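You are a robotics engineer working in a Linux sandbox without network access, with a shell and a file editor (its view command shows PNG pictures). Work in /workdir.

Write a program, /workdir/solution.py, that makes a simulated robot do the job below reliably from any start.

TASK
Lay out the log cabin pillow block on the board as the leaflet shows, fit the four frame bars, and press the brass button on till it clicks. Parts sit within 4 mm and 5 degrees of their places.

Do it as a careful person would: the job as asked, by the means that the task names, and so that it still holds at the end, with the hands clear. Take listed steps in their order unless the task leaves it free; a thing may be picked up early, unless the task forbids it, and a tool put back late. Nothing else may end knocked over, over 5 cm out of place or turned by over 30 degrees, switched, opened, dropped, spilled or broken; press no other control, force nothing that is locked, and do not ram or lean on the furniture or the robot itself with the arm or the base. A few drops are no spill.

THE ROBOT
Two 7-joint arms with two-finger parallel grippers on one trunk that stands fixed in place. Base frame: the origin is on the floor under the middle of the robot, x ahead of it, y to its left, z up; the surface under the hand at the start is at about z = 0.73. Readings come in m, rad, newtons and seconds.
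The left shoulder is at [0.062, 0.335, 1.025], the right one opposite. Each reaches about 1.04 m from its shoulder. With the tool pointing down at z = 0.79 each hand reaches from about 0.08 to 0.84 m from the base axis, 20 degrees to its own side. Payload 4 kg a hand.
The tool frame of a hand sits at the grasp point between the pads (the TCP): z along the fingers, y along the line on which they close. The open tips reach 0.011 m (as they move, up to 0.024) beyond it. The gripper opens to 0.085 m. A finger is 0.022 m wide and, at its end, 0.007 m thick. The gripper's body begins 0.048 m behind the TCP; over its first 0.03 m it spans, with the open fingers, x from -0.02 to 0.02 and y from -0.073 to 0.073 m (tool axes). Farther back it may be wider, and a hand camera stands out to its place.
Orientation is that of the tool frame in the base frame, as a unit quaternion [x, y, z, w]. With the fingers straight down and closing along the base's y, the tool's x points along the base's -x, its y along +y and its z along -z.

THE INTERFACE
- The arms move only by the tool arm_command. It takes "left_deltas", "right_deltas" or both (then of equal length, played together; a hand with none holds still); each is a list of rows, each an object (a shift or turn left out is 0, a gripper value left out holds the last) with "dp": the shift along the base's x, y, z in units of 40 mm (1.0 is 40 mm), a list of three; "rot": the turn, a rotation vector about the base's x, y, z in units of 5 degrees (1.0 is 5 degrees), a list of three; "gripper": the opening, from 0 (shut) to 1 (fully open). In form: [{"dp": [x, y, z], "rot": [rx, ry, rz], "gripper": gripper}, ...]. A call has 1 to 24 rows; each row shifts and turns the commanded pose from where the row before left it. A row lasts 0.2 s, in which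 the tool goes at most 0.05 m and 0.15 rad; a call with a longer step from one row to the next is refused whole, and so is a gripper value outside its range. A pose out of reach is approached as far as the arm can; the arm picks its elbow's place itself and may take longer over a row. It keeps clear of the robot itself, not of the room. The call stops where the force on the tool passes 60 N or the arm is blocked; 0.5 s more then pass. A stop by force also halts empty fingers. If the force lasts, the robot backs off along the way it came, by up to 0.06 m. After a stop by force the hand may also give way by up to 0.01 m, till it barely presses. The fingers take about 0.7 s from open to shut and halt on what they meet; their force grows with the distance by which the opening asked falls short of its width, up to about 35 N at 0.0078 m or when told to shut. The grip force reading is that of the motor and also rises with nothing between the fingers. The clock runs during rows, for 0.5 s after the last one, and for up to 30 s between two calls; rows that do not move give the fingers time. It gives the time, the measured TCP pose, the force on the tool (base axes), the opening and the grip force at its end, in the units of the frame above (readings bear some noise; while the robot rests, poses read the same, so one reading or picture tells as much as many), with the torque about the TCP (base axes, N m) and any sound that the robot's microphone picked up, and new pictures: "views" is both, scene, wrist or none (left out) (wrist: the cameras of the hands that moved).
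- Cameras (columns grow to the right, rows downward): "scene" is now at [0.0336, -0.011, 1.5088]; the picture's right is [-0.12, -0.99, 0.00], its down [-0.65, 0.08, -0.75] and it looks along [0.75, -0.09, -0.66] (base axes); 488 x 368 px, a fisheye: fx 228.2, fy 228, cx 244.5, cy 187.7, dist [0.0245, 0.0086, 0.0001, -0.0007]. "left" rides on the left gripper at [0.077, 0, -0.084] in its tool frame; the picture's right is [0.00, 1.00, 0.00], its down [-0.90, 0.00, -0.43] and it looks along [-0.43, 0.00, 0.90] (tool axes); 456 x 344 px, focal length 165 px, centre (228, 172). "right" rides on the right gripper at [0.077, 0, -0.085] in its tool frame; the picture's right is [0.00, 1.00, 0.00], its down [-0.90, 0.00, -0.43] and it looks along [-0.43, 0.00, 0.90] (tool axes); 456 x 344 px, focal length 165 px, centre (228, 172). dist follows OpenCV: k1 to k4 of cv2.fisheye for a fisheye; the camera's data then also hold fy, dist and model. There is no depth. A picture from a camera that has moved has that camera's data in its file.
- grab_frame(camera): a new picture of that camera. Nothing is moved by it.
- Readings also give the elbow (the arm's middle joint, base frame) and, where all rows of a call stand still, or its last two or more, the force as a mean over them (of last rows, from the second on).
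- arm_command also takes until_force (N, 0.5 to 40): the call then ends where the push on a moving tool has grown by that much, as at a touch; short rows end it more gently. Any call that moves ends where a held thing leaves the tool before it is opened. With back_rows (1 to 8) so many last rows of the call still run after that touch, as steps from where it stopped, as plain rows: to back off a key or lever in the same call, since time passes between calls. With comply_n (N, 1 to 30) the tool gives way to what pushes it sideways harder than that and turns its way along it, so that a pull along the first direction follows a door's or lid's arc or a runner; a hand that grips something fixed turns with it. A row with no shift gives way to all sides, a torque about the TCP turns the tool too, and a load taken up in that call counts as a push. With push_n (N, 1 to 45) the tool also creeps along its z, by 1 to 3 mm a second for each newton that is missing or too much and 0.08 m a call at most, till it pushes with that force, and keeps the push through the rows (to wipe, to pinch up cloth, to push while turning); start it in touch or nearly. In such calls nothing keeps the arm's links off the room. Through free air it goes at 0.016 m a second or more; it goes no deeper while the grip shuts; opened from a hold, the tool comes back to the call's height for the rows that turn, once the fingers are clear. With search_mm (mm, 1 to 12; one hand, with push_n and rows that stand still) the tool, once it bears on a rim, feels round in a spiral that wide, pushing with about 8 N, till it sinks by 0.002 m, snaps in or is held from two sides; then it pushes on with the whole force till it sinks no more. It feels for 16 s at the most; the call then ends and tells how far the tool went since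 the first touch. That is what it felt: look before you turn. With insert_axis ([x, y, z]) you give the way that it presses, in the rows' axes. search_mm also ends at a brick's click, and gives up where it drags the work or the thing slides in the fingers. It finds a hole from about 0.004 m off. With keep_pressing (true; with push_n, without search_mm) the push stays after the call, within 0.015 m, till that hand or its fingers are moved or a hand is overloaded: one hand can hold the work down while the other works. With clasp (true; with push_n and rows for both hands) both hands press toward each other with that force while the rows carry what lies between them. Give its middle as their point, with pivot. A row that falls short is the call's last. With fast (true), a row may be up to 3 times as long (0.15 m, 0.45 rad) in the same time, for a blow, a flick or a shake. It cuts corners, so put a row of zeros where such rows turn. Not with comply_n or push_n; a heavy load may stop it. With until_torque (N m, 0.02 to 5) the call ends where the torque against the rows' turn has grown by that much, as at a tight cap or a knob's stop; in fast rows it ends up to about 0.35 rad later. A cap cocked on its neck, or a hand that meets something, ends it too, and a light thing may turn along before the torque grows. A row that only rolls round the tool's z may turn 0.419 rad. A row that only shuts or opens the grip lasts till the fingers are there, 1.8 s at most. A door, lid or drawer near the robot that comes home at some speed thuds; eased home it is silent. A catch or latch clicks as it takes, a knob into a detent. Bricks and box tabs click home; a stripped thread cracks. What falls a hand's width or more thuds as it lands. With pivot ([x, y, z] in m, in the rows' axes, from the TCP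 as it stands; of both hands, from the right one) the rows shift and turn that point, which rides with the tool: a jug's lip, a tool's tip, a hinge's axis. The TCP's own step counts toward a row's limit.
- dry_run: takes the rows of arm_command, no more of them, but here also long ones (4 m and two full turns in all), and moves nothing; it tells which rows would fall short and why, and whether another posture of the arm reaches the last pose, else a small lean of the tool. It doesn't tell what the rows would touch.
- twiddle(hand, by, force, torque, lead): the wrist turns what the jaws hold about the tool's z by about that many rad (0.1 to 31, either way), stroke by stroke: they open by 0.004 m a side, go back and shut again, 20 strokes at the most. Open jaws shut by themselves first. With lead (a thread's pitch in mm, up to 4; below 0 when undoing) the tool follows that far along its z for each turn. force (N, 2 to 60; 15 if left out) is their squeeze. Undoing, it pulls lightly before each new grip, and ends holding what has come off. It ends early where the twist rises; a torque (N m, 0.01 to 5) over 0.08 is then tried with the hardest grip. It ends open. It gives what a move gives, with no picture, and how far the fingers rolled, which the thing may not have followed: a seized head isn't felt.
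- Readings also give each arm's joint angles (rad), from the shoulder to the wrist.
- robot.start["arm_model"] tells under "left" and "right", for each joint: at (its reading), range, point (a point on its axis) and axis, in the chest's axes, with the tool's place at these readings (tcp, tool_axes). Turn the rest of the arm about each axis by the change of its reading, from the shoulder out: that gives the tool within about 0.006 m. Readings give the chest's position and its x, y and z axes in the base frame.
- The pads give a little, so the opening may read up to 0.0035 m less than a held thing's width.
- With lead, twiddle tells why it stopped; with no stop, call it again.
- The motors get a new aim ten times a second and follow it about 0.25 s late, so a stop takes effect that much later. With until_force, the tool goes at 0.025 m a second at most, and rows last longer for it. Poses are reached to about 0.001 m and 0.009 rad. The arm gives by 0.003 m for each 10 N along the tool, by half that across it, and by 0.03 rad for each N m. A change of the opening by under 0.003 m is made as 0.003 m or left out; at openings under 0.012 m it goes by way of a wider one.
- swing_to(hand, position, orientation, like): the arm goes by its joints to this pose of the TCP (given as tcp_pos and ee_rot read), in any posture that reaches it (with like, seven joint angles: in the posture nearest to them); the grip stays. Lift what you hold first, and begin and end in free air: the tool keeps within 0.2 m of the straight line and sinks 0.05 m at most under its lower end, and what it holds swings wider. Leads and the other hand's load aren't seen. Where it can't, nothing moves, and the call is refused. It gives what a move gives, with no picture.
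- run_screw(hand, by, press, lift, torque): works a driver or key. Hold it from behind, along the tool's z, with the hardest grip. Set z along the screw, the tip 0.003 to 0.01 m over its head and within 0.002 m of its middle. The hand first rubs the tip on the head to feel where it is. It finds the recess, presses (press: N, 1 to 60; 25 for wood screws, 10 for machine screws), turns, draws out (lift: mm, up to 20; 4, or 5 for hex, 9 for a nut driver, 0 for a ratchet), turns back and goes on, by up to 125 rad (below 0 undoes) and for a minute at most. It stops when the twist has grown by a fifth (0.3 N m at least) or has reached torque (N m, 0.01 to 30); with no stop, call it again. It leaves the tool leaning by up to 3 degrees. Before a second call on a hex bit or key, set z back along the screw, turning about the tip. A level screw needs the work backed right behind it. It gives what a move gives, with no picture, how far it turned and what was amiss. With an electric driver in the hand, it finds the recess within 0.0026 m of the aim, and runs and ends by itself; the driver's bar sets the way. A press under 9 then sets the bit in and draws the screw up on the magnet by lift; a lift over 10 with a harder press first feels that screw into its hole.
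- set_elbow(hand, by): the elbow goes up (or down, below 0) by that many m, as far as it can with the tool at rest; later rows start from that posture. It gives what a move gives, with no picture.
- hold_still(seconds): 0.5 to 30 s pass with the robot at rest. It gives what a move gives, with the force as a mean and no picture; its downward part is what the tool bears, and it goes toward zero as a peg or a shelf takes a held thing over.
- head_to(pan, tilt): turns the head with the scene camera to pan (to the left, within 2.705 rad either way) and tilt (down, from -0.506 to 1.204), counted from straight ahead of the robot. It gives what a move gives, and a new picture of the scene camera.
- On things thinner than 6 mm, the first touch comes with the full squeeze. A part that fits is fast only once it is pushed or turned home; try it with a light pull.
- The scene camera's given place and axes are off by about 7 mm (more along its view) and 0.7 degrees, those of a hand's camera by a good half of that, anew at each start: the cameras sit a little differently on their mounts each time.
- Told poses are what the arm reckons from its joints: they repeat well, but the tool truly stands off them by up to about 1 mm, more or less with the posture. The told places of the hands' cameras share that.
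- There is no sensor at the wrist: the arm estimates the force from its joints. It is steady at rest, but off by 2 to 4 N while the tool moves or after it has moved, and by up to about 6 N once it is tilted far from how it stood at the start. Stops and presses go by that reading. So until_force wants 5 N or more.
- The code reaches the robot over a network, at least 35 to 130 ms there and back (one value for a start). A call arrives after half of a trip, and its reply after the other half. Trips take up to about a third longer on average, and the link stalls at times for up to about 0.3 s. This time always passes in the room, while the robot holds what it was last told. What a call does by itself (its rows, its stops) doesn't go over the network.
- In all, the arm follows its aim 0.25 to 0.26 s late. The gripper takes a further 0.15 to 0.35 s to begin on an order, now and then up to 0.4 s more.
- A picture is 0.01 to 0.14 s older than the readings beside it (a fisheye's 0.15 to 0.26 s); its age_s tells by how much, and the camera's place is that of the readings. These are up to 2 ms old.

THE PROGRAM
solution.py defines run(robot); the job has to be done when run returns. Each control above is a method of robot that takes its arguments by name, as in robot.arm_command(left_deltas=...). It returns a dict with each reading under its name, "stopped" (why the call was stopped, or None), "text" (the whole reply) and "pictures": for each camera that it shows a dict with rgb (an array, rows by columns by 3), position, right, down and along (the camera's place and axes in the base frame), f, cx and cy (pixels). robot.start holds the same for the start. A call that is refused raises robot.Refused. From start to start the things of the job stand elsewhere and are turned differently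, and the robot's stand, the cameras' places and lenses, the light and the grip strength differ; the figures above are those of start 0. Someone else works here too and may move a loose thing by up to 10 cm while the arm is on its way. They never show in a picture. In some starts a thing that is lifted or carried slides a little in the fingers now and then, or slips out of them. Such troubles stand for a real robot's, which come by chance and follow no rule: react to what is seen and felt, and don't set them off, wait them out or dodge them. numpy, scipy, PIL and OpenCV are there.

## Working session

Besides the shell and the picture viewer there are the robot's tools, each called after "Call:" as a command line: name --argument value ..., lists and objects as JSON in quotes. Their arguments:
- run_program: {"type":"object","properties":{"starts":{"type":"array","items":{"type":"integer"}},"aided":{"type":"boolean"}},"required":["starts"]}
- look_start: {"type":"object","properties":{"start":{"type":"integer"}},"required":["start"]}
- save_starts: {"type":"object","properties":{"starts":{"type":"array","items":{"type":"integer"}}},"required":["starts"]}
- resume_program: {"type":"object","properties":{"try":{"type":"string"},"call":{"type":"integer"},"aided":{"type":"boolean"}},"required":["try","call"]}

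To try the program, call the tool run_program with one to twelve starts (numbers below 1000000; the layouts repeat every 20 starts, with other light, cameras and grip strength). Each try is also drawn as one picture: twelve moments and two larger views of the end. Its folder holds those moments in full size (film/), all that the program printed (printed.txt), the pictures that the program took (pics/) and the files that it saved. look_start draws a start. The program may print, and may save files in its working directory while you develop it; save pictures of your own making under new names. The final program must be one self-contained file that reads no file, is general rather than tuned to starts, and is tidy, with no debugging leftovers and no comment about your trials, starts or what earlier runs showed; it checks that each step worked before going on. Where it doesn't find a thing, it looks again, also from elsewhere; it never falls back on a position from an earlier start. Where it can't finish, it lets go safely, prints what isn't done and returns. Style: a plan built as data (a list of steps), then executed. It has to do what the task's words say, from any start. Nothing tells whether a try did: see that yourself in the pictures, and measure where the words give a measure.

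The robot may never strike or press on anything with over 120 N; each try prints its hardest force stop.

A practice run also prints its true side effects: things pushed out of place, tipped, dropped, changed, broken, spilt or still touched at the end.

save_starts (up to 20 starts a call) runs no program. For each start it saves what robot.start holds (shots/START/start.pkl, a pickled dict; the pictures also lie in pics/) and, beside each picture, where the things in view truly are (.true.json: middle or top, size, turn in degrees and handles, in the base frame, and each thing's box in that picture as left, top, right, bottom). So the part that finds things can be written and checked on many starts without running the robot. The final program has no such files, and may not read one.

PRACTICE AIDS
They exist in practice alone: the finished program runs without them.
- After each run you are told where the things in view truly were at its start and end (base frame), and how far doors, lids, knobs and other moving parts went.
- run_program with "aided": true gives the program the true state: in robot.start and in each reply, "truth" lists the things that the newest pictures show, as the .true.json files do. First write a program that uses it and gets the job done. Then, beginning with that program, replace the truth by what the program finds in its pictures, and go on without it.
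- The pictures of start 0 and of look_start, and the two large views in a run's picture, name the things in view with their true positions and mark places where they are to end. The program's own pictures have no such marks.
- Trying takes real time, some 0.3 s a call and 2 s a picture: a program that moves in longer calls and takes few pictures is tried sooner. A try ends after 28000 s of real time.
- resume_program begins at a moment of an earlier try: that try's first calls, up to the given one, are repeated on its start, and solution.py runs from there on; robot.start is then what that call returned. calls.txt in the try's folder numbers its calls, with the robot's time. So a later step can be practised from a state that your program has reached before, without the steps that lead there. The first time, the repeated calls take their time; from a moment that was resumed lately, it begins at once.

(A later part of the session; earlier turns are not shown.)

```bash
cd /workdir; cat src/80_job.py
```

```text
# ---------------------------------------------------------------------------- the job

ROUNDS = 16                     # of looking and acting, for one step
SNUG = 1.3 * MM                 # a strip farther than this from its place is pushed home


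def offset_from(place, part, pose):
    """The part's pose in the frame of its place, turned as little as its symmetry allows."""
    offset = inverse(place) @ pose
    return offset @ turn(z=wrapped(heading(offset), spins_of(part)[1]) - heading(offset))


def outward_frame(step, board):
    """The step's place, with y pointing away from the middle of the board."""
    yaw = 90 * round(np.degrees(np.arctan2(step.y, step.x)) / 90) - 90
    return place_of(step, board, yaw - step.turn)


class Job:
    def __init__(self, robot):
        self.robot = robot
        self.hands = [Hand(robot, "left"), Hand(robot, "right")]
        self.hand = self.hands[0]       # the hand at work; the other one is parked
        self.grip = None                # set while it holds a part
        self.shots = []                 # the pictures in which the part was last measured
        self.last_seen = None           # where the part of the present step was last known to be
        self.surveys = {}               # each hand's picture of its tray
        self.laid = {}                  # for each finished step, its part's pose in the board's frame

    # ------------------------------------------------------------------------ getting ready

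    def prepare(self):
        board = board_in_head_picture(self.robot.start["pictures"]["scene"])
        for hand in self.hands[::-1]:
            hand.board = shift(0.5, 0.0, TABLE_Z + BOARD_THICK) if board is None else board
            hand.unwind()
            hand.raise_elbow()
            hand.go(self.parking_place(hand))
        if board is None:
            self.move_board(self.look_round())
        for self.hand in self.hands:
            self.measure_board()
            self.park()

    def look_round(self):
        """Turns the head until it sees the bare board. Returns the board's rough pose."""
        for pan, tilt in ((0.0, 0.9), (0.4, 0.8), (-0.4, 0.8), (0.0, 0.6), (0.0, 1.15)):
            board = board_in_head_picture(self.robot.head_to(pan=pan, tilt=tilt)["pictures"]["scene"])
            if board is not None:
                return board
        raise Trouble("the board is nowhere to be seen")

    def measure_board(self):
        """Calibrates the hand's camera on the board, and feels how high the board lies."""
        hand, shots, out = self.hand, [], self.hand.outward
        for x, y, z, yaw in ((0, 0, 0.21, -90), (-0.06, 0.05, 0.14, -90), (0, 0.07, 0.16, 0), (-0.03, -0.06, 0.12, 0),
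                             (-0.06, 0, 0.14, 90)):
            hand.go(hand.within_reach(tool_at(*hand.board[:3, 3] + [x, out * y, z], out * yaw) @ shift(-0.03)), look=True)
            shots.append(hand.shot)
            if len(shots) == 1:
                board = fit_board(shots, hand.board, (), (24, 12, 6, 3, 2), 30)
                if board is None:
                    raise Trouble("the board isn't where the head saw it")
                hand.board = flat(*board[:2, 3], hand.board[2, 3], heading(board))
        hand.board = calibrate(hand, shots, hand.board)
        spot = carry(hand.board, [-0.04, out * 0.04, 0])
        above = tips_at(tool_at(*spot, 0), spot[2] + 8 * MM, 0.0)
        hand.go(0.0, raised(above, 0.05), above)
        if hand.move(raised(above, -16 * MM), step=2 * MM, until_force=8):
            raise Trouble("the board can't be felt")
        hand.board[2, 3] = lowest_tip(hand.pose, 0.0)
        hand.go(raised(above, 0.05))
        hand.board = calibrate(hand, shots, hand.board)

    # ------------------------------------------------------------------------ getting about

    def parking_place(self, hand):
        return hand.within_reach(tool_at(*hand.board[:3, 3] + [0, hand.outward * 0.33, 0.26], -90 * hand.outward))

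    def park(self):
        """Moves the hand out of the other's way, to where it overlooks its tray."""
        self.travel(self.parking_place(self.hand), FULL_OPENING, look=True)
        self.surveys[self.hand] = self.hand.shot

    def use(self, hand):
        if hand is not self.hand and distance(self.hand.aim, self.parking_place(self.hand)) > 0.05:
            self.park()
        self.hand = hand

    def travel(self, goal, *then, **options):
        """Goes to the goal. A long way runs in front of the leaflet, which stands behind the board."""
        hand = self.hand
        far = distance(hand.aim, goal) > 0.1 or abs(heading(hand.aim) - heading(goal)) > 20
        line = hand.board[0, 3] + 0.04 if far else np.inf
        height = max(hand.aim[2, 3], goal[2, 3])
        corners = [shift(min(0.0, line - pose[0, 3]), 0, height - pose[2, 3]) @ pose for pose in (hand.aim, goal)]
        way = [hand.within_reach(blend_tool(*corners, share)) for share in np.linspace(0, 1, 9)]
        hand.go(way + [goal], *then, **options)

    def rise(self):
        """Lifts the fingers straight up, clear of all parts."""
        hand = self.hand
        hand.go(raised(hand.aim, max(0.0, hand.board[2, 3] + 0.05 - lowest_tip(hand.aim, hand.opening))), step=0.02)

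    # ------------------------------------------------------------------------ keeping track of things

    def move_board(self, board):
        """Notes for both hands that the board now lies there, as the hand at work reckons it."""
        old = self.hand.board
        moved = flat(*board[:2, 3], old[2, 3], heading(old) + wrapped(heading(board) - heading(old), 90)) @ inverse(old)
        for hand in self.hands:
            hand.board = moved @ hand.board

    def follow_board(self, shots, reaches=(6, 3, 1.5)):
        """Takes the loose board's pose from these pictures. Returns whether they show it."""
        board = fit_board(shots, self.hand.board, [(step.part, place) for step, place in self.laid.items()], reaches)
        self.note("board", None if board is None else inverse(self.hand.board) @ board)
        if board is not None:
            self.move_board(board)
        return board is not None

    def find_board(self):
        """Finds the board after it has been moved: by the patch on it, or with the head while it is bare."""
        hand = self.hand
        for _ in range(3):
            self.travel(hand.within_reach(tool_at(*hand.board[:3, 3] + [0, hand.outward * 0.03, 0.2], -90 * hand.outward)),
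                        FULL_OPENING, look=True)
            if self.follow_board([hand.shot], (12, 6, 3, 1.5)):
                return
            if self.laid:
                for _, patch in sightings(hand.shot, PATCH, raised(hand.board, BLOCK_HEIGHT)[:3, 3], 0.2)[:1]:
                    self.move_board(patch)
            else:
                self.park()
                self.move_board(self.look_round())
        raise Trouble("the board is nowhere to be seen")

    def ruled_out(self, part):
        """A test for points where this part is not to be sought: on the leaflet, or on a laid part of like colour."""
        board = self.hand.board
        alike = (part.colour, "yellow") if part is BUTTON else (part.colour,)

        def test(points):
            x, y = np.moveaxis(points[..., :2] - board[:2, 3], -1, 0)
            out = (x > 0.17) & (y > -0.19) & (y < 0.26)
            for step, place in self.laid.items():
                if step.part.colour in alike:
                    out |= covers(step.part, board @ place, points, 3 * MM)
            return out

        return test

    def seek(self, shot, step, middle, half):
        """Places in the picture where the step's part may lie, the likeliest and nearest to its place first."""
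        found = []
        for level in (-2 * MM, 17 * MM):
            height = shot.hand.board[2, 3] + level + step.part.size[2] / 2 - 3 * MM
            found += sightings(shot, step.part, [*middle[:2], height], half, self.ruled_out(step.part))
            if found and found[0][0] > 0.8:
                break
        return found

    def guesses(self, step):
        """Yields places where the part may lie, looking farther afield for as long as more are asked for."""
        def best_of(shots, least):
            found = [seen for shot in shots for seen in self.seek(shot, step, shot.tool[:3, 3], 0.3) if seen[0] > least]
            place = place_of(step, self.hand.board)
            return [pose for score, pose in sorted(found, key=lambda seen: 0.5 * distance(seen[1], place) - seen[0])][:2]

        if self.last_seen is not None:
            yield self.last_seen
        yield from best_of(self.surveys.values(), 0.45 if step.part is BUTTON else 0.7)
        for hand in sorted(self.hands, key=lambda hand: hand is not self.hand):
            for x, y, z, yaw in ((0, 0.33, 0.26, -90), (0, 0.1, 0.22, -90), (-0.1, 0.3, 0.22, 0), (0.08, 0.38, 0.26, 0)):
                self.use(hand)
                out = hand.outward
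                self.travel(hand.within_reach(tool_at(*hand.board[:3, 3] + [x, out * y, z], out * yaw)), FULL_OPENING, look=True)
                yield from best_of([hand.shot], 0.4)

    def inspect(self, step, guess):
        """Measures the step's part at this place or near it, from aside and from just over the grip.

        Returns its pose, or None.
        """
        part = step.part
        for _ in range(4):
            grip = choose_grip(self.hands, step, guess, lambda hand, tool: 6 * (hand is not self.hand) + self.detour(hand, tool))
            if grip is None:
                return None
            self.use(grip.hand)
            hand = self.hand
            self.travel(view_of(part, grip), FULL_OPENING, look=True)
            view = hand.shot
            pose = None if self.ruled_out(part)(guess[:3, 3]) else fit_part([view], part, guess, LOOSE)
            self.note("view", pose)
            if pose is None:
                found = self.seek(view, step, guess[:3, 3], 0.2)
                if not found:
                    return None
                guess = max(found, key=lambda seen: seen[0] - distance(seen[1], guess))[1]
                self.note("moved", guess)
                continue
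            guess = flat(*pose[:3, 3], heading(pose))
            grip = choose_grip([hand], step, guess, self.detour)
            if grip is None:
                continue
            self.travel(raised(grip.tool, 0.04), part.size[1] + 2 * FINGER_ROOM, look=True)
            self.shots = [view, hand.shot]
            pose = fit_part(self.shots, part, pose, LOOSE)
            self.note("loose", pose)
            if pose is not None and fit_part([hand.shot], part, pose, LYING, (2,)) is not None:
                return self.at_rest(self.shots, part, pose)
        return None

    @staticmethod
    def detour(hand, tool):
        return abs(heading(tool) - heading(hand.aim)) / 30

    def at_rest(self, shots, part, pose):
        """The measured pose, laid flat on the table, a tray or the board if that is where the part lies."""
        board = self.hand.board
        levels = [0.0] if covers(BOARD, board, pose[:3, 3]) else [-BOARD_THICK, TRAY_FLOOR - BOARD_THICK]
        heights = board[2, 3] + np.array(levels) + part.size[2] / 2
        height = heights[np.abs(heights - pose[2, 3]).argmin()]
        if abs(height - pose[2, 3]) > 4 * MM or abs(pose[2, 0]) * part.size[0] > 9 * MM:
            return pose
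        lying = fit_part(shots, part, flat(*pose[:2, 3], height, heading(pose)), LYING, (4, 2, 1.5))
        return pose if lying is None else lying

    def locate(self, step):
        """Finds the step's part and measures it. The hand that can take it is left hovering over it."""
        for guess in self.guesses(step):
            pose = self.inspect(step, guess)
            self.note("found", pose)
            if pose is not None:
                self.last_seen = pose
                return pose
        raise Trouble(f"the {step.part.name} is nowhere to be seen")

    # ------------------------------------------------------------------------ picking up and carrying

    def pick(self, step, pose):
        hand, part = self.hand, step.part
        crowding = crowding_in(self.shots[0], part, pose)
        grip = choose_grip([hand], step, pose, lambda hand, tool: 300 * crowding(tool) + self.detour(hand, tool))
        if grip is None:
            raise Trouble(f"no hand reaches both the {part.name} and its place")
        self.note(f"crowd {crowding(grip.tool):.2f}", grip.held)
        if abs(heading(grip.tool) - heading(hand.aim)) > 10:
            self.travel(raised(grip.tool, 0.04))
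        self.travel(raised(grip.tool, 18 * MM))
        hand.move(grip.tool, step=4 * MM, until_force=9)
        if hand.pose[2, 3] > grip.tool[2, 3] + 3.5 * MM:
            self.note("blocked", inverse(grip.tool) @ hand.pose)
            raise Trouble(f"the fingers met something beside the {part.name}")
        hand.go(0.0)
        self.note("shut", inverse(grip.tool) @ hand.pose)
        if not self.holds(part):
            raise Trouble(f"the fingers missed the {part.name}")
        self.grip = grip
        slide = carry(inverse(hand.pose @ grip.held), pose[:3, 3])
        grip.held = grip.held @ shift(slide[0], 0, slide[2])
        lift = max(hand.board[2, 3] + CARRY_HEIGHT - (pose[2, 3] - part.size[2] / 2), 12 * MM)
        upright = flat(*pose[:3, 3], heading(grip.tool @ grip.held)) @ inverse(grip.held)
        hand.go([raised(grip.tool, lift / 2), hand.within_reach(raised(upright, lift))], step=0.02)

    def holds(self, part):
        return abs(self.hand.opening - part.size[1]) < 3.5 * MM and self.hand.read("grip_force") > 10

    def tool_for(self, step, height, aside=(0, 0)):
        """The tool's pose that has the held part this high over its place, and this far aside in the board's frame."""
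        return place_of(step, self.hand.board @ shift(*aside, height), self.grip.spin) @ inverse(self.grip.held)

    def bring(self, step, aside=(0, 0)):
        """Carries the part over its place, and looks there how it and the board lie."""
        hand, grip, part = self.hand, self.grip, step.part
        self.travel(self.tool_for(step, CARRY_HEIGHT, aside), look=True)
        if not self.holds(part):
            raise Trouble(f"the {part.name} has slipped out")
        expected = hand.shot.tool @ grip.held
        pose = fit_part([hand.shot], part, expected, IN_HAND)
        self.note("held", None if pose is None else inverse(expected) @ pose)
        if pose is not None and (part is BAR or distance(pose, expected) > 3.5 * MM):
            grip.held = inverse(hand.shot.tool) @ pose
        hand.shot.blank(part, hand.shot.tool @ grip.held)
        if not self.follow_board([hand.shot]):
            self.let_go()
            self.find_board()
            raise Trouble("the board has been moved")

    def release(self):
        self.hand.go(min(self.hand.opening + 8 * MM, FULL_OPENING))
        self.grip = None
        self.rise()

    def let_go(self):
        """Frees the hand after trouble. A part still held is set down where it came from."""
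        hand = self.hand
        if self.grip is not None and hand.opening > 10 * MM and hand.read("grip_force") > 10:
            self.rise()
            self.travel(raised(self.grip.tool, 0.04))
            hand.move(self.grip.tool, step=4 * MM, until_force=8)
            self.release()
        elif hand.opening > 5 * MM and hand.read("grip_force") > 10:
            self.release()
        elif self.grip is not None:
            fallen = hand.pose @ self.grip.held
            self.last_seen = flat(*fallen[:2, 3], hand.board[2, 3] + 6 * MM, heading(fallen))
        self.grip = None
        self.rise()

    # ------------------------------------------------------------------------ putting parts in place

    def lowest_clear(self, step):
        """How high over its place the held part is when the finger tips just clear the block."""
        tips = lowest_tip(self.tool_for(step, 0.0), step.part.size[1])
        return max(0.5 * MM, self.hand.board[2, 3] + BLOCK_HEIGHT + 1.5 * MM - tips)

    def lower_onto_pins(self, step, start, end, engaged):
        """Lowers the held part from just over its pins, feeling round for them until it is lower than `engaged`."""
        hand = self.hand
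        for along, across in ((0, 0), (1.5, 0), (-1.5, 0), (0, 1.2), (0, -1.2), (3, 0), (-3, 0)):
            over = self.tool_for(step, start)
            over = shift(*flat(0, 0, 0, heading(over))[:3, :2] @ [along * MM, across * MM]) @ over
            hand.go(raised(hand.aim, max(0.0, over[2, 3] - hand.aim[2, 3])), over)
            hand.settle(over)
            height, low = start, raised(hand.aim, end - start)
            for _ in range(4):
                finished = hand.move(low, step=2 * MM, until_force=12)
                height, before = start + hand.pose[2, 3] - over[2, 3], height
                self.note("low", inverse(self.tool_for(step, 0) @ self.grip.held) @ hand.pose @ self.grip.held)
                if finished or before - height < 0.7 * MM:
                    break
            if not self.holds(step.part):
                raise Trouble(f"the {step.part.name} has slipped out")
            if height < engaged:
                return
        raise Trouble(f"the {step.part.name} doesn't go onto its pins")

    def thread(self, step):
        self.bring(step)
        self.lower_onto_pins(step, POST_HEIGHT + 2.5 * MM, 1.5 * MM, 12 * MM)
        self.release()

    def lay(self, step):
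        """Lowers the strip a little outside its place, moves it in against the block and lets it sink there."""
        hand = self.hand
        aside = 4 * MM * outward_frame(step, np.eye(4))[:2, 1]
        self.bring(step, aside)
        height = self.lowest_clear(step)
        hand.go(self.tool_for(step, BLOCK_HEIGHT + 4 * MM, aside))
        hand.move(self.tool_for(step, height, aside), self.tool_for(step, height), step=3 * MM, until_force=10)
        self.note("low", inverse(self.tool_for(step, height) @ self.grip.held) @ hand.pose @ self.grip.held)
        if not self.holds(step.part) or hand.pose[2, 3] > self.tool_for(step, height + 3 * MM)[2, 3]:
            raise Trouble(f"the {step.part.name} doesn't go down beside the block")
        self.release()

    def fit(self, step):
        """Looks with the bar held over the block, where it hides neither the board's edge nor the dowels."""
        self.bring(step, -45 * MM * outward_frame(step, np.eye(4))[:2, 1])
        aside, over = 2 * MM * np.sign([step.x, step.y]), DOWEL_HEIGHT + 2.5 * MM
        self.hand.go(self.tool_for(step, CARRY_HEIGHT, aside), self.tool_for(step, over, aside), step=0.02)
        self.lower_onto_pins(step, over, self.lowest_clear(step), DOWEL_HEIGHT - 4 * MM)
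        self.release()

    def press(self, step):
        self.bring(step)
        self.lower_onto_pins(step, POST_HEIGHT + 2.5 * MM, BLOCK_HEIGHT + 2 * MM, POST_HEIGHT - 3 * MM)
        self.release()

    # ------------------------------------------------------------------------ checking and correcting

    def fingertips_at(self, point, yaw, toward=(0, 0, 0)):
        """A pose in reach for the shut fingers, with their tips at this point, or just behind it to push `toward`."""
        hand = self.hand
        yaw = min((wrapped(yaw + spin) for spin in (0, 180)), key=lambda way: abs(way - heading(hand.aim)) + 500 * (abs(way) > WRIST_YAW))
        tips = list(product((-FINGER_HALF_WIDTH, FINGER_HALF_WIDTH), (-FINGER_THICK, FINGER_THICK),
                            (tip_reach(0.0) - 10 * MM, tip_reach(0.0))))
        for lean in (0, -8, 8, -16, 16, -24, 24):
            tool = tips_at(tool_at(*point, yaw, lean) @ shift(z=-tip_reach(0.0)), point[2], 0.0)
            tool = shift(*np.multiply(toward, -((carry(tool, tips) - point) @ toward).max())) @ tool
            if hand.reaches(tool) and hand.reaches(raised(tool, 0.04)):
                return tool
        raise Trouble("the fingers can't reach there")

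    def push(self, frame, point, toward, length):
        """Pushes with the shut fingers at a point of a strip's side, given in the frame of its place."""
        toward = frame[:3, :3] @ toward
        touch = self.fingertips_at(carry(frame, [*point, -4 * MM]), heading(frame), toward)
        start = shift(*-4 * MM * toward) @ touch
        self.travel(raised(start, 0.04), 0.0)
        self.hand.go(raised(start, 18 * MM))
        if self.hand.move(start, step=4 * MM, until_force=8):
            end = shift(*length * toward) @ touch
            if self.hand.move(end, step=2 * MM, until_force=10):
                self.hand.settle(end)
            self.hand.go(shift(*-2 * MM * toward) @ self.hand.aim)
        self.rise()

    def push_home(self, step, offset):
        """One push that brings a strip nearer to its place: at its end, or at its outer side."""
        frame, (length, width, _) = outward_frame(step, self.hand.board), step.part.size
        along, out, skew = offset[0, 3], offset[1, 3], offset[1, 0]
        if abs(along) > SNUG:
            end = np.sign(along)
            dowels = carry(inverse(frame), carry(self.hand.board, DOWELS))[:, :2]
            spots = [np.array([end * length / 2 + along, out + end * skew * length / 2 + side * MM]) for side in (0, -6, 6, -11, 11)]
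            spots = [spot for spot in spots if (np.abs(dowels - spot - [end * 11 * MM, 0]) > [20 * MM, 11.5 * MM]).any(1).all()]
            self.push(frame, spots[0], [-end, 0, 0], abs(along))
        else:
            at = np.sign(skew) * min(length / 4, 45 * MM) if abs(skew) * length > SNUG else 0.0
            self.push(frame, (at, width / 2 + out + at * skew), [0, -1, 0], out + at * skew + 0.3 * MM)

    def press_down(self, point, yaw, forces):
        """Presses on a part's top with the shut fingers, harder and harder until it clicks. Returns the tips' height."""
        hand = self.hand
        tool = self.fingertips_at(point, yaw)
        self.travel(raised(tool, 0.03), 0.0)
        hand.go(raised(tool, 10 * MM))
        hand.move(raised(tool, -6 * MM), step=2 * MM, until_force=6)
        for force in forces:
            if self.clicked():
                break
            hand.command([{}] * 10, push_n=force)
        height = lowest_tip(hand.pose, 0.0)
        self.note("press", shift(z=height - hand.board[2, 3]))
        self.rise()
        return height

    def clicked(self):
        return any(word in sound for sound in self.hand.heard for word in ("snap", "click"))

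    def help_home(self, step, pose):
        """Checks the part, and does the next thing that it needs. Returns whether it needed nothing."""
        hand, part = self.hand, step.part
        if covers(BOARD, hand.board, pose[:3, 3]) and not self.follow_board(self.shots):
            self.find_board()
            return False
        frame = outward_frame(step, hand.board) if part.kind == "strip" else place_of(step, hand.board)
        offset = offset_from(frame, part, pose)
        (along, out, up), skew = offset[:3, 3], abs(offset[1, 0]) * part.size[0] / 2
        up += abs(offset[2, 0]) * part.size[0] / 2
        if np.hypot(along, out) < 0.05:
            self.note("seat", offset)
        if part.kind == "strip" and up < 7 * MM and abs(along) < 20 * MM and abs(out) + skew < 14 * MM:
            if abs(along) < SNUG and out + skew < SNUG:
                return True
            self.push_home(step, offset)
        elif part is BUTTON and np.hypot(along, out) < 3 * MM:
            if self.clicked():
                return True
            self.press_down(carry(frame, [0, 0, BLOCK_HEIGHT + part.size[2] / 2]), heading(hand.aim), (12, 20, 28, 36, 45))
        elif part.holes and np.hypot(along, out) < 3 * MM and abs(heading(offset)) < 3:
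            if up < 3 * MM:
                return True
            for x, _ in part.holes:
                self.press_down(carry(pose, [x or 16 * MM, 0, part.size[2] / 2]), heading(pose), (15,))
        else:
            self.pick(step, pose)
            getattr(self, step.action)(step)
            self.last_seen = raised(place_of(step, hand.board), BLOCK_HEIGHT * (part is BUTTON))
        return False

    def note(self, *what):
        pass

    def do(self, step):
        """Carries out one step of the plan: looks and acts in turn until its part is seen to be home."""
        self.step = step
        self.last_seen = None
        for hand in self.hands:
            hand.heard.clear()
        for _ in range(ROUNDS):
            try:
                pose = self.locate(step)
                if self.help_home(step, pose):
                    self.laid[step] = inverse(self.hand.board) @ pose
                    self.park()
                    return
            except (Trouble, self.robot.Refused) as trouble:
                print(f"{step.part.name}: {trouble}")
                self.note("TROUBLE " + str(trouble), None)
                self.let_go()
        raise Trouble(f"the {step.part.name} won't go into its place")


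def run(robot):
    job = Job(robot)
    job.prepare()
    for step in PLAN:
        job.do(step)
```

```bash
cd /workdir; cat dev/log.py dev/build.sh dev/sum.sh dev/ed.py dev/ds.py dev/pics.py dev/fits.py dev/tr.py dev/slides.py; ls runs; ls dev
```

```text
import pickle, traceback, time
LOG, LINES, SEEN, KEEP, CALLS = [], [], {}, [], [0]
def _note(self, tag, pose):
    hand = self.hand
    k = PLAN.index(self.step) if hasattr(self, 'step') else -1
    if pose is None: txt = 'None'
    elif abs(pose[0, 3]) < 0.15: txt = f"{(pose[:3, 3] * 1000).round(1).tolist()} {turn_between(np.eye(4), pose).round(1).tolist()}"
    else: txt = f"{(pose[:3, 3] * 1000).round(1).tolist()} yaw {heading(pose):.1f} pitch {np.degrees(np.arcsin(pose[2, 0])):.1f}"
    fresh = hand.shot is not None and hand.side in hand.reply.get('pictures', {})
    extra = getattr(hand.shot, 'stats', '') if fresh else (str(hand.reply.get('stopped'))[:22], hand.read('ft_force'), hand.opening)
    LINES.append(f"{k:2d} {hand.side[0]} t{hand.reply.get('clock', 0):.0f} c{CALLS[0]} {tag:6s} {txt} {extra}".replace('np.float64', '').replace('array', '') + (f" #{SEEN.get(id(hand.shot), len(LOG))}" if fresh else ''))
    if fresh and id(hand.shot) not in SEEN:
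        SEEN[id(hand.shot)] = len(LOG); KEEP.append(hand.shot)
        LOG.append(dict(k=k, tag=tag, side=hand.side, pic=hand.reply['pictures'][hand.side], tcp=hand.read('tcp_pos'), opening=hand.opening, board=hand.board,
                        mount=hand.mount, white=hand.white, truth=hand.reply.get('truth'), laid={PLAN.index(s): p for s, p in self.laid.items()},
                        held=self.grip.held if self.grip else None, call=CALLS[0]))
    if fresh: LOG[SEEN[id(hand.shot)]]['pose'] = getattr(hand.shot, 'fitted', None)
Job.note = _note
_follow = Hand.follow
def follow(self, slack):
    if slack > .002 and (np.abs((self.aim - self.pose)[:3, 3]).max() > slack or np.linalg.norm(turn_between(self.aim, self.pose)) > 1.5):
        LINES.append(f"   c{CALLS[0]} DRIFT {self.side} {((self.pose - self.aim)[:3, 3] * 1000).round(1).tolist()} {turn_between(self.aim, self.pose).round(1).tolist()}")
    _follow(self, slack)
Hand.follow = follow
_run = run
class Counted:
    def __init__(self, robot): self.r = robot; self.start = robot.start; self.Refused = robot.Refused
    def __getattr__(self, name):
        def call(**k):
            CALLS[0] += 1
            r = getattr(self.r, name)(**k)
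            if r.get('heard') or (r.get('stopped') and 'as much as was asked' not in r['stopped']): LINES.append(f"   c{CALLS[0]} HEARD {r.get('heard')} STOP {r.get('stopped')}")
            return r
        return call
def print(*a): LINES.append('PRINT ' + ' '.join(map(str, a)))
def run(robot):
    import builtins
    try:
        _run(Counted(robot))
    except BaseException:
        builtins.print(traceback.format_exc()[-500:])
    builtins.print('troubles', sum('TROUBLE' in l for l in LINES), 'moved', sum(' moved ' in l for l in LINES))
    open('notes.txt', 'w').write('\n'.join(LINES))
    pickle.dump(dict(log=LOG, start=robot.start), open('data.pkl', 'wb'))
#!/bin/bash
cd /workdir; cat "$@" > solution.py; python3 -c "import ast;ast.parse(open('solution.py').read())"
#!/bin/bash
for d in /workdir/runs/$1*; do echo "== $(basename $d) last: $(tail -1 $d/notes.txt | cut -c1-24) pushes $(( $(grep -c ' seat ' $d/notes.txt) - 19 )) lows $(grep -c ' low ' $d/notes.txt)"; grep -E "TROUBLE| moved |HEARD|DRIFT|(view|loose|found|board) +None" $d/notes.txt | grep -v "HEARD snap STOP None" | grep -v "DRIFT.*-\(1[0-9]\|[5-9]\)\.[0-9]\] " | sed -e 's/None (.*) #/#/; s/None (.*//' | cut -c1-${2:-130} | head -${3:-14}; done
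class Ed:
    def __init__(s,name):
        import glob; s.p=glob.glob(f'/workdir/src/{name}*')[0]; s.s=open(s.p).read()
    def sub(s,old,new):
        assert s.s.count(old)==1,(old,s.s.count(old)); s.s=s.s.replace(old,new); s.w(); return s
    def cut(s,a,b,new):
        assert s.s.count(a)==1,(a,s.s.count(a)); i=s.s.index(a); j=s.s.index(b,i+1) if b else len(s.s); s.s=s.s[:i]+new+s.s[j:]; s.w(); return s
    def w(s): open(s.p,'w').write(s.s)
from sol import *
import lib,pickle
class R: pass
def mk(h,l):
    tcp=l['tcp'] if 'tcp' in l else (camera_pose(l['pic'])@inverse(h.told_mount))[:3,3]
    h.reply={h.side+'_grip_width':l['opening'],h.side+'_tcp_pos':tcp,'pictures':{h.side:l['pic']}}
    return Shot(h)
def load(name='set1.pkl'):
    S=pickle.load(open(name,'rb'));out=[]
    for k,D in sorted(S.items()):
        r=R();r.start=D['start']
        for side in ('left','right'):
            h=Hand(r,side);c=D['cal'][side];h.mount=c['mount'];h.white=c['white'];h.board=c['board']
            for l in D['log']:
                if l['side']==side:
                    s=mk(h,l);s.tag=l['tag'];s.start=k;s.thing=l.get('thing');s.truth=D['truth'];out.append(s)
    return out
PARTS=[s.part for s in PLAN[:13]]+[BAR,BAR]
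def truth_pose(t): return flat(*t['centre'],t['yaw'])
def draw(s,part,P,k=4,box=None,reach=1.5):
    e=part_edges(s,part,P,reach)
    im=cv2.resize(s.rgb.astype(np.uint8),None,fx=k,fy=k,interpolation=cv2.INTER_CUBIC)
    m=s.project(carry(P,e.points))
    for a,b,f in zip(m,e.pixels,e.found):
        cv2.circle(im,tuple(((a+.5)*k-.5).round().astype(int)),1,(255,0,255),-1)
        if f: cv2.circle(im,tuple(((b+.5)*k-.5).round().astype(int)),1,(0,255,0),-1)
    if len(m)==0: return im[:10,:10]
    lo=np.maximum(m.min(0)-10,0).astype(int)*k;hi=(m.max(0)+10).astype(int)*k
    return im[lo[1]:hi[1],lo[0]:hi[0]]
def row(ims):
    h=max(i.shape[0] for i in ims)
    return np.hstack([np.pad(i,((0,h-i.shape[0]),(0,4),(0,0))) for i in ims])
def run_shots(d):
    D=pickle.load(open(f'/workdir/runs/{d}/data.pkl','rb'));r=R();r.start=D['start'];out=[]
    for l in D['log']:
        h=Hand(r,l['side']);h.mount=l['mount'];h.white=l['white'];h.board=l['board']
        s=mk(h,l);s.tag=l['tag'];s.k=l['k'];s.part=PLAN[s.k].part;s.pose=l['pose'];s.truth=l.get('truth');out.append(s)
    return out
def run_log(d):
    D=pickle.load(open(f'/workdir/runs/{d}/data.pkl','rb'));r=R();r.start=D['start'];out=[]
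    for l in D['log']:
        h=Hand(r,l['side']);h.mount=l['mount'];h.white=l['white'];h.board=l['board']
        s=mk(h,l);s.l=l;s.tag=l['tag'];s.k=l['k'];s.part=PLAN[s.k].part;s.pose=l['pose'];s.truth=l.get('truth');s.held=l['held']
        s.laid=[(PLAN[k].part,p) for k,p in l['laid'].items()];out.append(s)
    return out
def show_edges(s,edges,pose,k=2.6):
    im=cv2.resize(s.rgb.astype(np.uint8),None,fx=k,fy=k,interpolation=cv2.INTER_CUBIC)
    for e in edges:
        m=s.project(carry(pose,e.points))
        for a,b,f,g in zip(m,e.pixels,e.weights>0,e.agree(pose)):
            cv2.circle(im,tuple(((a+.5)*k-.5).round().astype(int)),1,(255,0,255),-1)
            if f: cv2.circle(im,tuple(((b+.5)*k-.5).round().astype(int)),1,(0,255,0) if g else (255,0,0),-1)
    return im
def board_edge_list(s,pose,reach=3):
    edges=[board_edges(s,pose,reach)]
    for part,place in s.laid:
        edges.append(part_edges(s,part,pose@place,reach));edges[-1].points=carry(place,edges[-1].points)
    return edges
from ds import *
import sys
S=run_log(sys.argv[1]);ims=[]
for i in map(int,sys.argv[2:]):
    s=S[i];print(i,s.k,s.tag,s.hand.side,'c',s.l.get('call'),(s.tool[:3,3]*1000).round(),heading(s.tool).round(),s.tool[:3,2].round(2))
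    ims.append(s.rgb.astype(np.uint8))
k=1.4 if len(ims)<=4 else 1
lib.save('t',lib.grid([cv2.resize(i,None,fx=k,fy=k) for i in ims],2 if len(ims)<=4 else 3))
from ds import *
import sys
S=run_log(sys.argv[1]);ims=[];idx=list(map(int,sys.argv[2:]))
for i in idx:
    s=S[i];P=s.pose
    t=min(s.truth,key=lambda t:np.linalg.norm(t['centre']-(P if P is not None else s.tool)[:3,3])+10*abs(t['size'][0]-s.part.size[0])) if s.truth else {}
    print(i,s.k,s.tag,s.hand.side,'c',s.l.get('call'),None if P is None else (P[:3,3]*1000).round(),'true',t.get('centre'),t.get('yaw'),t.get('tilt'))
    k=1.4 if len(idx)<=4 else 1
    ims.append(show_edges(s,[] if P is None else [part_edges(s,s.part,P,2)],P,k))
lib.save('t',lib.grid(ims,2 if len(ims)<=4 else 3))
import pickle,sys
D=pickle.load(open(f'/workdir/runs/{sys.argv[1]}/data.pkl','rb'));last={}
a,b=int(sys.argv[2]),int(sys.argv[3])
for i,l in enumerate(D['log'][:b+1]):
    now=[(t['name'].split()[-1],round(t['size'][0]*1000),*[round(c*1000) for c in t['centre']],t['yaw'],t.get('tilt')) for t in l['truth']]
    ch=[n for n in now if not any(n[:2]==m[:2] and max(abs(n[k]-m[k]) for k in (2,3,4))<3 and abs(n[5]-m[5])<3 for m in last.values())]
    for n in ch:
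        last[len(last)]=n
    if i>=a and ch: print(i,l['tag'],ch)
from ds import *
import sys,glob,os
for d in sorted(sum([glob.glob(f'/workdir/runs/{p}_*') for p in sys.argv[1:]],[])):
    if not os.path.exists(d+'/data.pkl'): continue
    D=pickle.load(open(d+'/data.pkl','rb'));out=[]
    for l in D['log']:
        if l['held'] is None or not l['truth']: continue
        r=R();r.start=D['start'];h=Hand(r,l['side']);h.mount=l['mount'];s=mk(h,l)
        P=s.tool@l['held'];part=PLAN[l['k']].part
        c=[t for t in l['truth'] if abs(t['size'][0]-part.size[0])<.003 and np.linalg.norm(t['centre']-P[:3,3])<.03]
        if not c: continue
        e=carry(inverse(P),c[0]['centre'])*1000
        if abs(e[0])>1.8 or abs(e[2])>1.8 or c[0]['tilt']: out.append(f"{l['k']}:({e[0]:.0f},{e[2]:.0f},t{c[0]['tilt']})")
    print(os.path.basename(d),' '.join(out))
002_start1
003_start0
004_start0
005_start0
006_start1
006_start10
006_start12
006_start13
006_start14
006_start16
006_start18
006_start2
006_start3
006_start5
006_start7
007_start1
008_start1
009_start1
010_start1
011_start1
012_start0
012_start2
012_start3
013_start2
014_start2
014_start3
014_start4
014_start5
015_start2
016_start2
017_start3
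017_start4
017_start6
017_start7
017_start8
017_start9
018_start8
base0.py
build.sh
cal0.py
cal11.npy
cal12.npy
cal7.npy
cal8.npy
cal9.npy
collect.py
ds.py
e1.py
e2.py
ed.py
fits.py
k.py
kin0.py
lib.py
log.py
m2.py
meas.py
mont.py
mont_a.png
mont_b.png
pics.py
s0_left.png
s0_right.png
s0_scene.png
set1.pkl
slides.py
sol.py
sum.sh
t.png
t1.py
t2.png
t2.py
tr.py
v1.py
v2.py
v3.py
v4.py
v5.py
v6.py
v7.py
v8.py
```

View /workdir/start0/pics/000_scene.png

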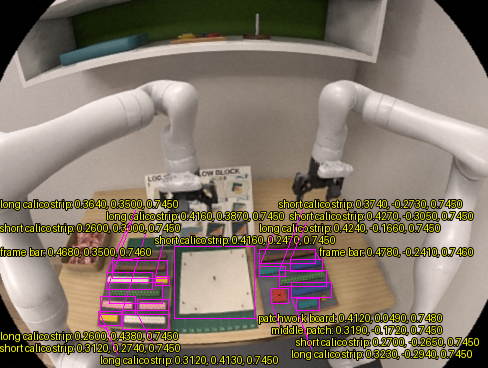

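```bash
cd /workdir; ls runs/017_start8 runs/017_start8/film; cat src/[0-8]*.py > dev/sol.py; cd dev; python3 pics.py 017_start8 55 56 57 58
```

```text
runs/017_start8:
calls.txt
data.pkl
film
film.png
notes.txt
pics
printed.txt
solution.py

runs/017_start8/film:
00_0s.png
01_22s.png
02_47s.png
03_76s.png
04_98s.png
05_124s.png
06_157s.png
07_196s.png
08_247s.png
09_309s.png
10_385s.png
11_462s.png
55 9 view right c 203 [284. 219. 853.] 90.0 [ 0.  0. -1.]
56 9 loose right c 204 [249. 247. 808.] 90.0 [-0. -0. -1.]
57 9 view right c 211 [366. -55. 857.] 1.0 [ 0.  0. -1.]
58 9 view right c 212 [357. -35. 873.] -3.0 [-0.  0. -1.]
```

View /workdir/dev/t.png

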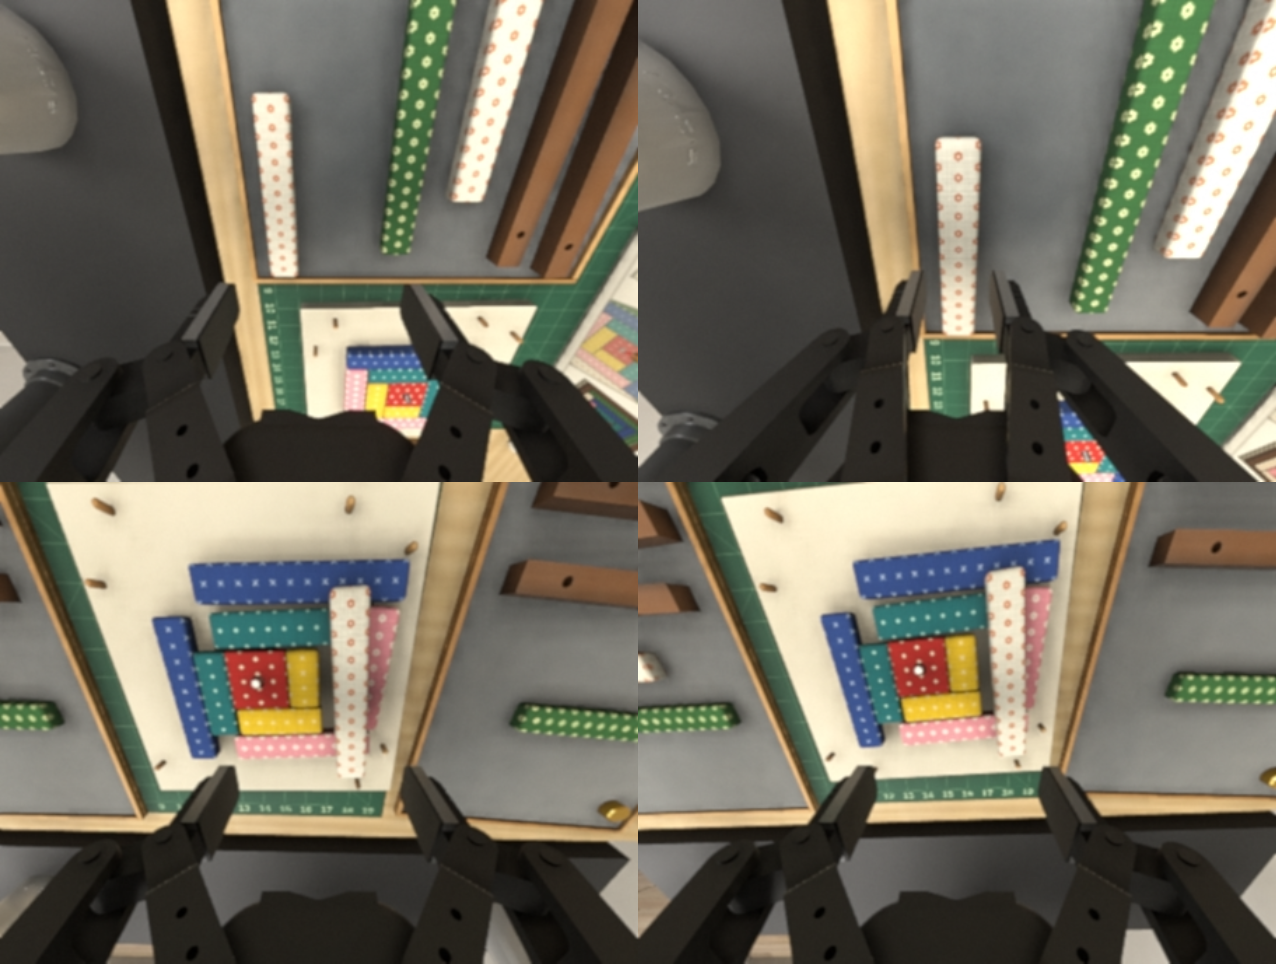

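```bash
cd /workdir; tail -32 runs/017_start8/notes.txt | cut -c1-190; echo; head -24 runs/017_start6/notes.txt | cut -c1-190
```

```text
 8 r t395 c183 board  [-1.6, -0.3, 0.0] [0.0, 0.0, 0.0] ((0.74), (426.0)) #50
 8 r t395 c183 seat   [4.6, 1.7, -0.0] [-0.0, 0.0, -0.4] ((0.74), (426.0)) #50
 8 r t407 c190 view   [462.6, -3.6, 747.0] yaw 89.9 pitch -2.6 (([1., 1., 1., 1.]), 1.0) #51
 8 r t410 c191 loose  [462.1, -4.0, 747.9] yaw 90.5 pitch -0.9 (([1. , 0.9, 1. , 1. ]), 1.0) #52
 8 r t410 c191 found  [462.1, -3.8, 749.9] yaw 90.5 pitch 0.0 (([1., 1., 1., 1.]), 1.0) #52
 8 r t410 c191 board  [-0.1, 0.0, -0.0] [0.0, 0.0, 0.0] ((0.71), (417.0)) #52
 8 r t410 c191 seat   [0.9, 2.0, -0.0] [-0.0, 0.0, -0.5] ((0.71), (417.0)) #52
 8 r t423 c200 view   [455.3, -2.7, 745.2] yaw 89.9 pitch -4.6 (([1. , 0.9, 1. , 1. ]), 0.99) #53
 8 r t426 c201 loose  [454.7, -3.4, 747.8] yaw 90.8 pitch -1.3 (([1. , 0.9, 1. , 1. ]), 0.99) #54
 8 r t426 c201 found  [454.7, -3.2, 749.9] yaw 90.9 pitch -0.0 (([0.9, 1. , 1. , 1. ]), 0.99) #54
 8 r t426 c201 board  [-4.1, 0.4, 0.0] [-0.0, 0.0, -0.1] ((0.64), (383.0)) #54
 8 r t426 c201 seat   [0.6, -1.2, -0.0] [-0.0, -0.0, -0.0] ((0.64), (383.0)) #54
 9 r t436 c203 view   [249.4, 245.7, 744.1] yaw 90.0 pitch -0.4 (([1., 1., 1., 1.]), 1.0) #55
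 9 r t439 c204 loose  [249.3, 245.8, 744.3] yaw 89.9 pitch -0.6 (([1., 1., 1., 1.]), 1.0) #56
 9 r t439 c204 found  [249.4, 245.7, 744.9] yaw 89.9 pitch -0.0 (([1., 1., 1., 1.]), 1.0) #56
 9 r t439 c204 crowd 0.00 [0.0, -0.0, 23.6] [-180.0, -0.0, -0.0] (([1., 1., 1., 1.]), 1.0) #56
 9 r t443 c207 shut   [0.9, -0.5, -0.2] [0.2, 0.0, -0.1] ('None', [-1.5, -0.5, 2.6], 0.0255)
   c209 HEARD None STOP stopped in row 16 (right hand): the held thing left the tool; the commanded pose is now the measured one
PRINT short white strip: the right arm stopped: stopped in row 16 (right hand): the held thing left the tool; the commanded pose is now the measured one
 9 r t448 c209 TROUBLE the right arm stopped: stopped in row 16 (right hand): the held thing left the tool; the commanded pose is now the measured one None (([1., 1., 1., 1.]), 1.0) #56
 9 r t451 c211 view   None (([0. , 0.2, 0.9, 1. ]), 0.35) #57
 9 r t451 c211 moved  [381.1, -76.5, 763.9] yaw 177.0 pitch 0.0 (([0. , 0.2, 0.9, 1. ]), 0.35) #57
 9 r t453 c212 view   [383.3, -77.1, 767.9] yaw -175.4 pitch -2.2 (([1. , 1. , 1. , 0.8]), 1.0) #58
 9 r t455 c213 loose  [383.9, -77.6, 768.4] yaw -176.2 pitch 4.2 (([0.5, 1. , 1. , 0.7]), 1.0) #59
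 9 r t455 c213 found  [383.9, -77.6, 768.4] yaw -176.2 pitch 4.2 (([1. , 0.8, 1. , 0.9]), 0.99) #59
 9 r t455 c213 board  [0.1, 0.5, -0.0] [-0.0, 0.0, 0.0] ((0.58), (442.0)) #59
 9 r t455 c213 seat   [10.4, -14.9, 18.5] [0.3, -4.2, 2.8] ((0.58), (442.0)) #59
 9 r t455 c213 crowd 0.10 [52.4, -0.0, -2.2] [-173.0, 0.0, 49.6] ((0.58), (442.0)) #59
 9 r t461 c216 shut   [-0.7, 0.1, -2.2] [0.3, -0.2, -0.4] ('None', [-1.2, -1.7, 5.3], 0.0)
PRINT short white strip: the fingers missed the short white strip
 9 r t461 c216 TROUBLE the fingers missed the short white strip None ('None', [-1.2, -1.7, 5.3], 0.0)
   c217 HEARD None STOP stopped in row 2 (right hand): the held thing left the tool; the commanded pose is now the measured one

 0 r t77 c26 view   [436.1, -159.2, 742.9] yaw 21.5 pitch -0.6 (([1., 1., 1., 1.]), 0.9) #0
 0 r t80 c27 loose  [436.8, -159.1, 745.7] yaw 21.6 pitch 0.4 (([1., 1., 1., 1.]), 0.9) #1
 0 r t80 c27 found  [436.7, -159.1, 744.9] yaw 21.6 pitch 0.0 (([1., 1., 1., 1.]), 0.9) #1
 0 r t80 c27 crowd 0.00 [0.0, -0.0, 19.0] [-180.0, -0.0, -0.0] (([1., 1., 1., 1.]), 0.9) #1
 0 r t84 c30 shut   [-0.7, -1.1, 0.3] [-0.3, -0.1, 0.5] ('None', [0.0, 0.3, 0.2], 0.0476)
   c32 HEARD None STOP stopped in row 6 (right hand): the held thing left the tool; the commanded pose is now the measured one
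PRINT middle patch: the right arm stopped: stopped in row 6 (right hand): the held thing left the tool; the commanded pose is now the measured one
 0 r t87 c32 TROUBLE the right arm stopped: stopped in row 6 (right hand): the held thing left the tool; the commanded pose is now the measured one None (([1., 1., 1., 1.]), 0.9) #1
 0 r t91 c34 view   None (([0.1, 0. , 0. , 0. ]), 0.0) #2
 0 r t91 c34 moved  [468.0, -81.2, 744.9] yaw 24.0 pitch 0.0 (([0.1, 0. , 0. , 0. ]), 0.0) #2
 0 r t93 c35 view   [472.2, -78.9, 738.2] yaw 11.2 pitch -4.3 (([1. , 1. , 0.2, 1. ]), 0.9) #3
 0 r t95 c36 loose  [471.8, -79.0, 737.8] yaw 10.8 pitch -1.4 (([0.6, 0.7, 0.4, 1. ]), 0.91) #4
 0 r t95 c36 found  [471.9, -78.9, 737.9] yaw 10.7 pitch -0.0 (([0.6, 0.7, 0.3, 1. ]), 0.91) #4
 0 r t95 c36 crowd 0.04 [0.0, -0.0, 19.0] [-180.0, -0.0, -0.0] (([0.6, 0.7, 0.3, 1. ]), 0.91) #4
 0 r t98 c38 blocked [-0.4, 0.2, -4.1] [-0.0, 0.2, 0.0] ('None', [0.2, -2.2, 8.0], 0.0585)
PRINT middle patch: the fingers met something beside the middle patch
 0 r t98 c38 TROUBLE the fingers met something beside the middle patch None ('None', [0.2, -2.2, 8.0], 0.0585)
 0 r t102 c40 view   [471.5, -78.5, 740.2] yaw 11.5 pitch 0.1 (([1. , 1. , 0.3, 1. ]), 0.91) #5
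 0 r t104 c41 loose  [471.3, -78.3, 739.3] yaw 11.5 pitch -1.1 (([0.6, 0.8, 0.6, 1. ]), 0.91) #6
 0 r t104 c41 found  [471.0, -78.4, 737.9] yaw 11.3 pitch -0.0 (([0.3, 0.9, 0.5, 1. ]), 0.91) #6
 0 r t104 c41 crowd 0.03 [0.0, -0.0, 19.0] [-180.0, -0.0, -0.0] (([0.3, 0.9, 0.5, 1. ]), 0.91) #6
 0 r t107 c43 blocked [-0.2, 0.1, -4.4] [-0.0, 0.2, -0.2] ('stopped in row 6 (righ', [0.6, -0.9, 0.9], 0.0581)
PRINT middle patch: the fingers met something beside the middle patch
 0 r t107 c43 TROUBLE the fingers met something beside the middle patch None ('stopped in row 6 (righ', [0.6, -0.9, 0.9], 0.0581)
```

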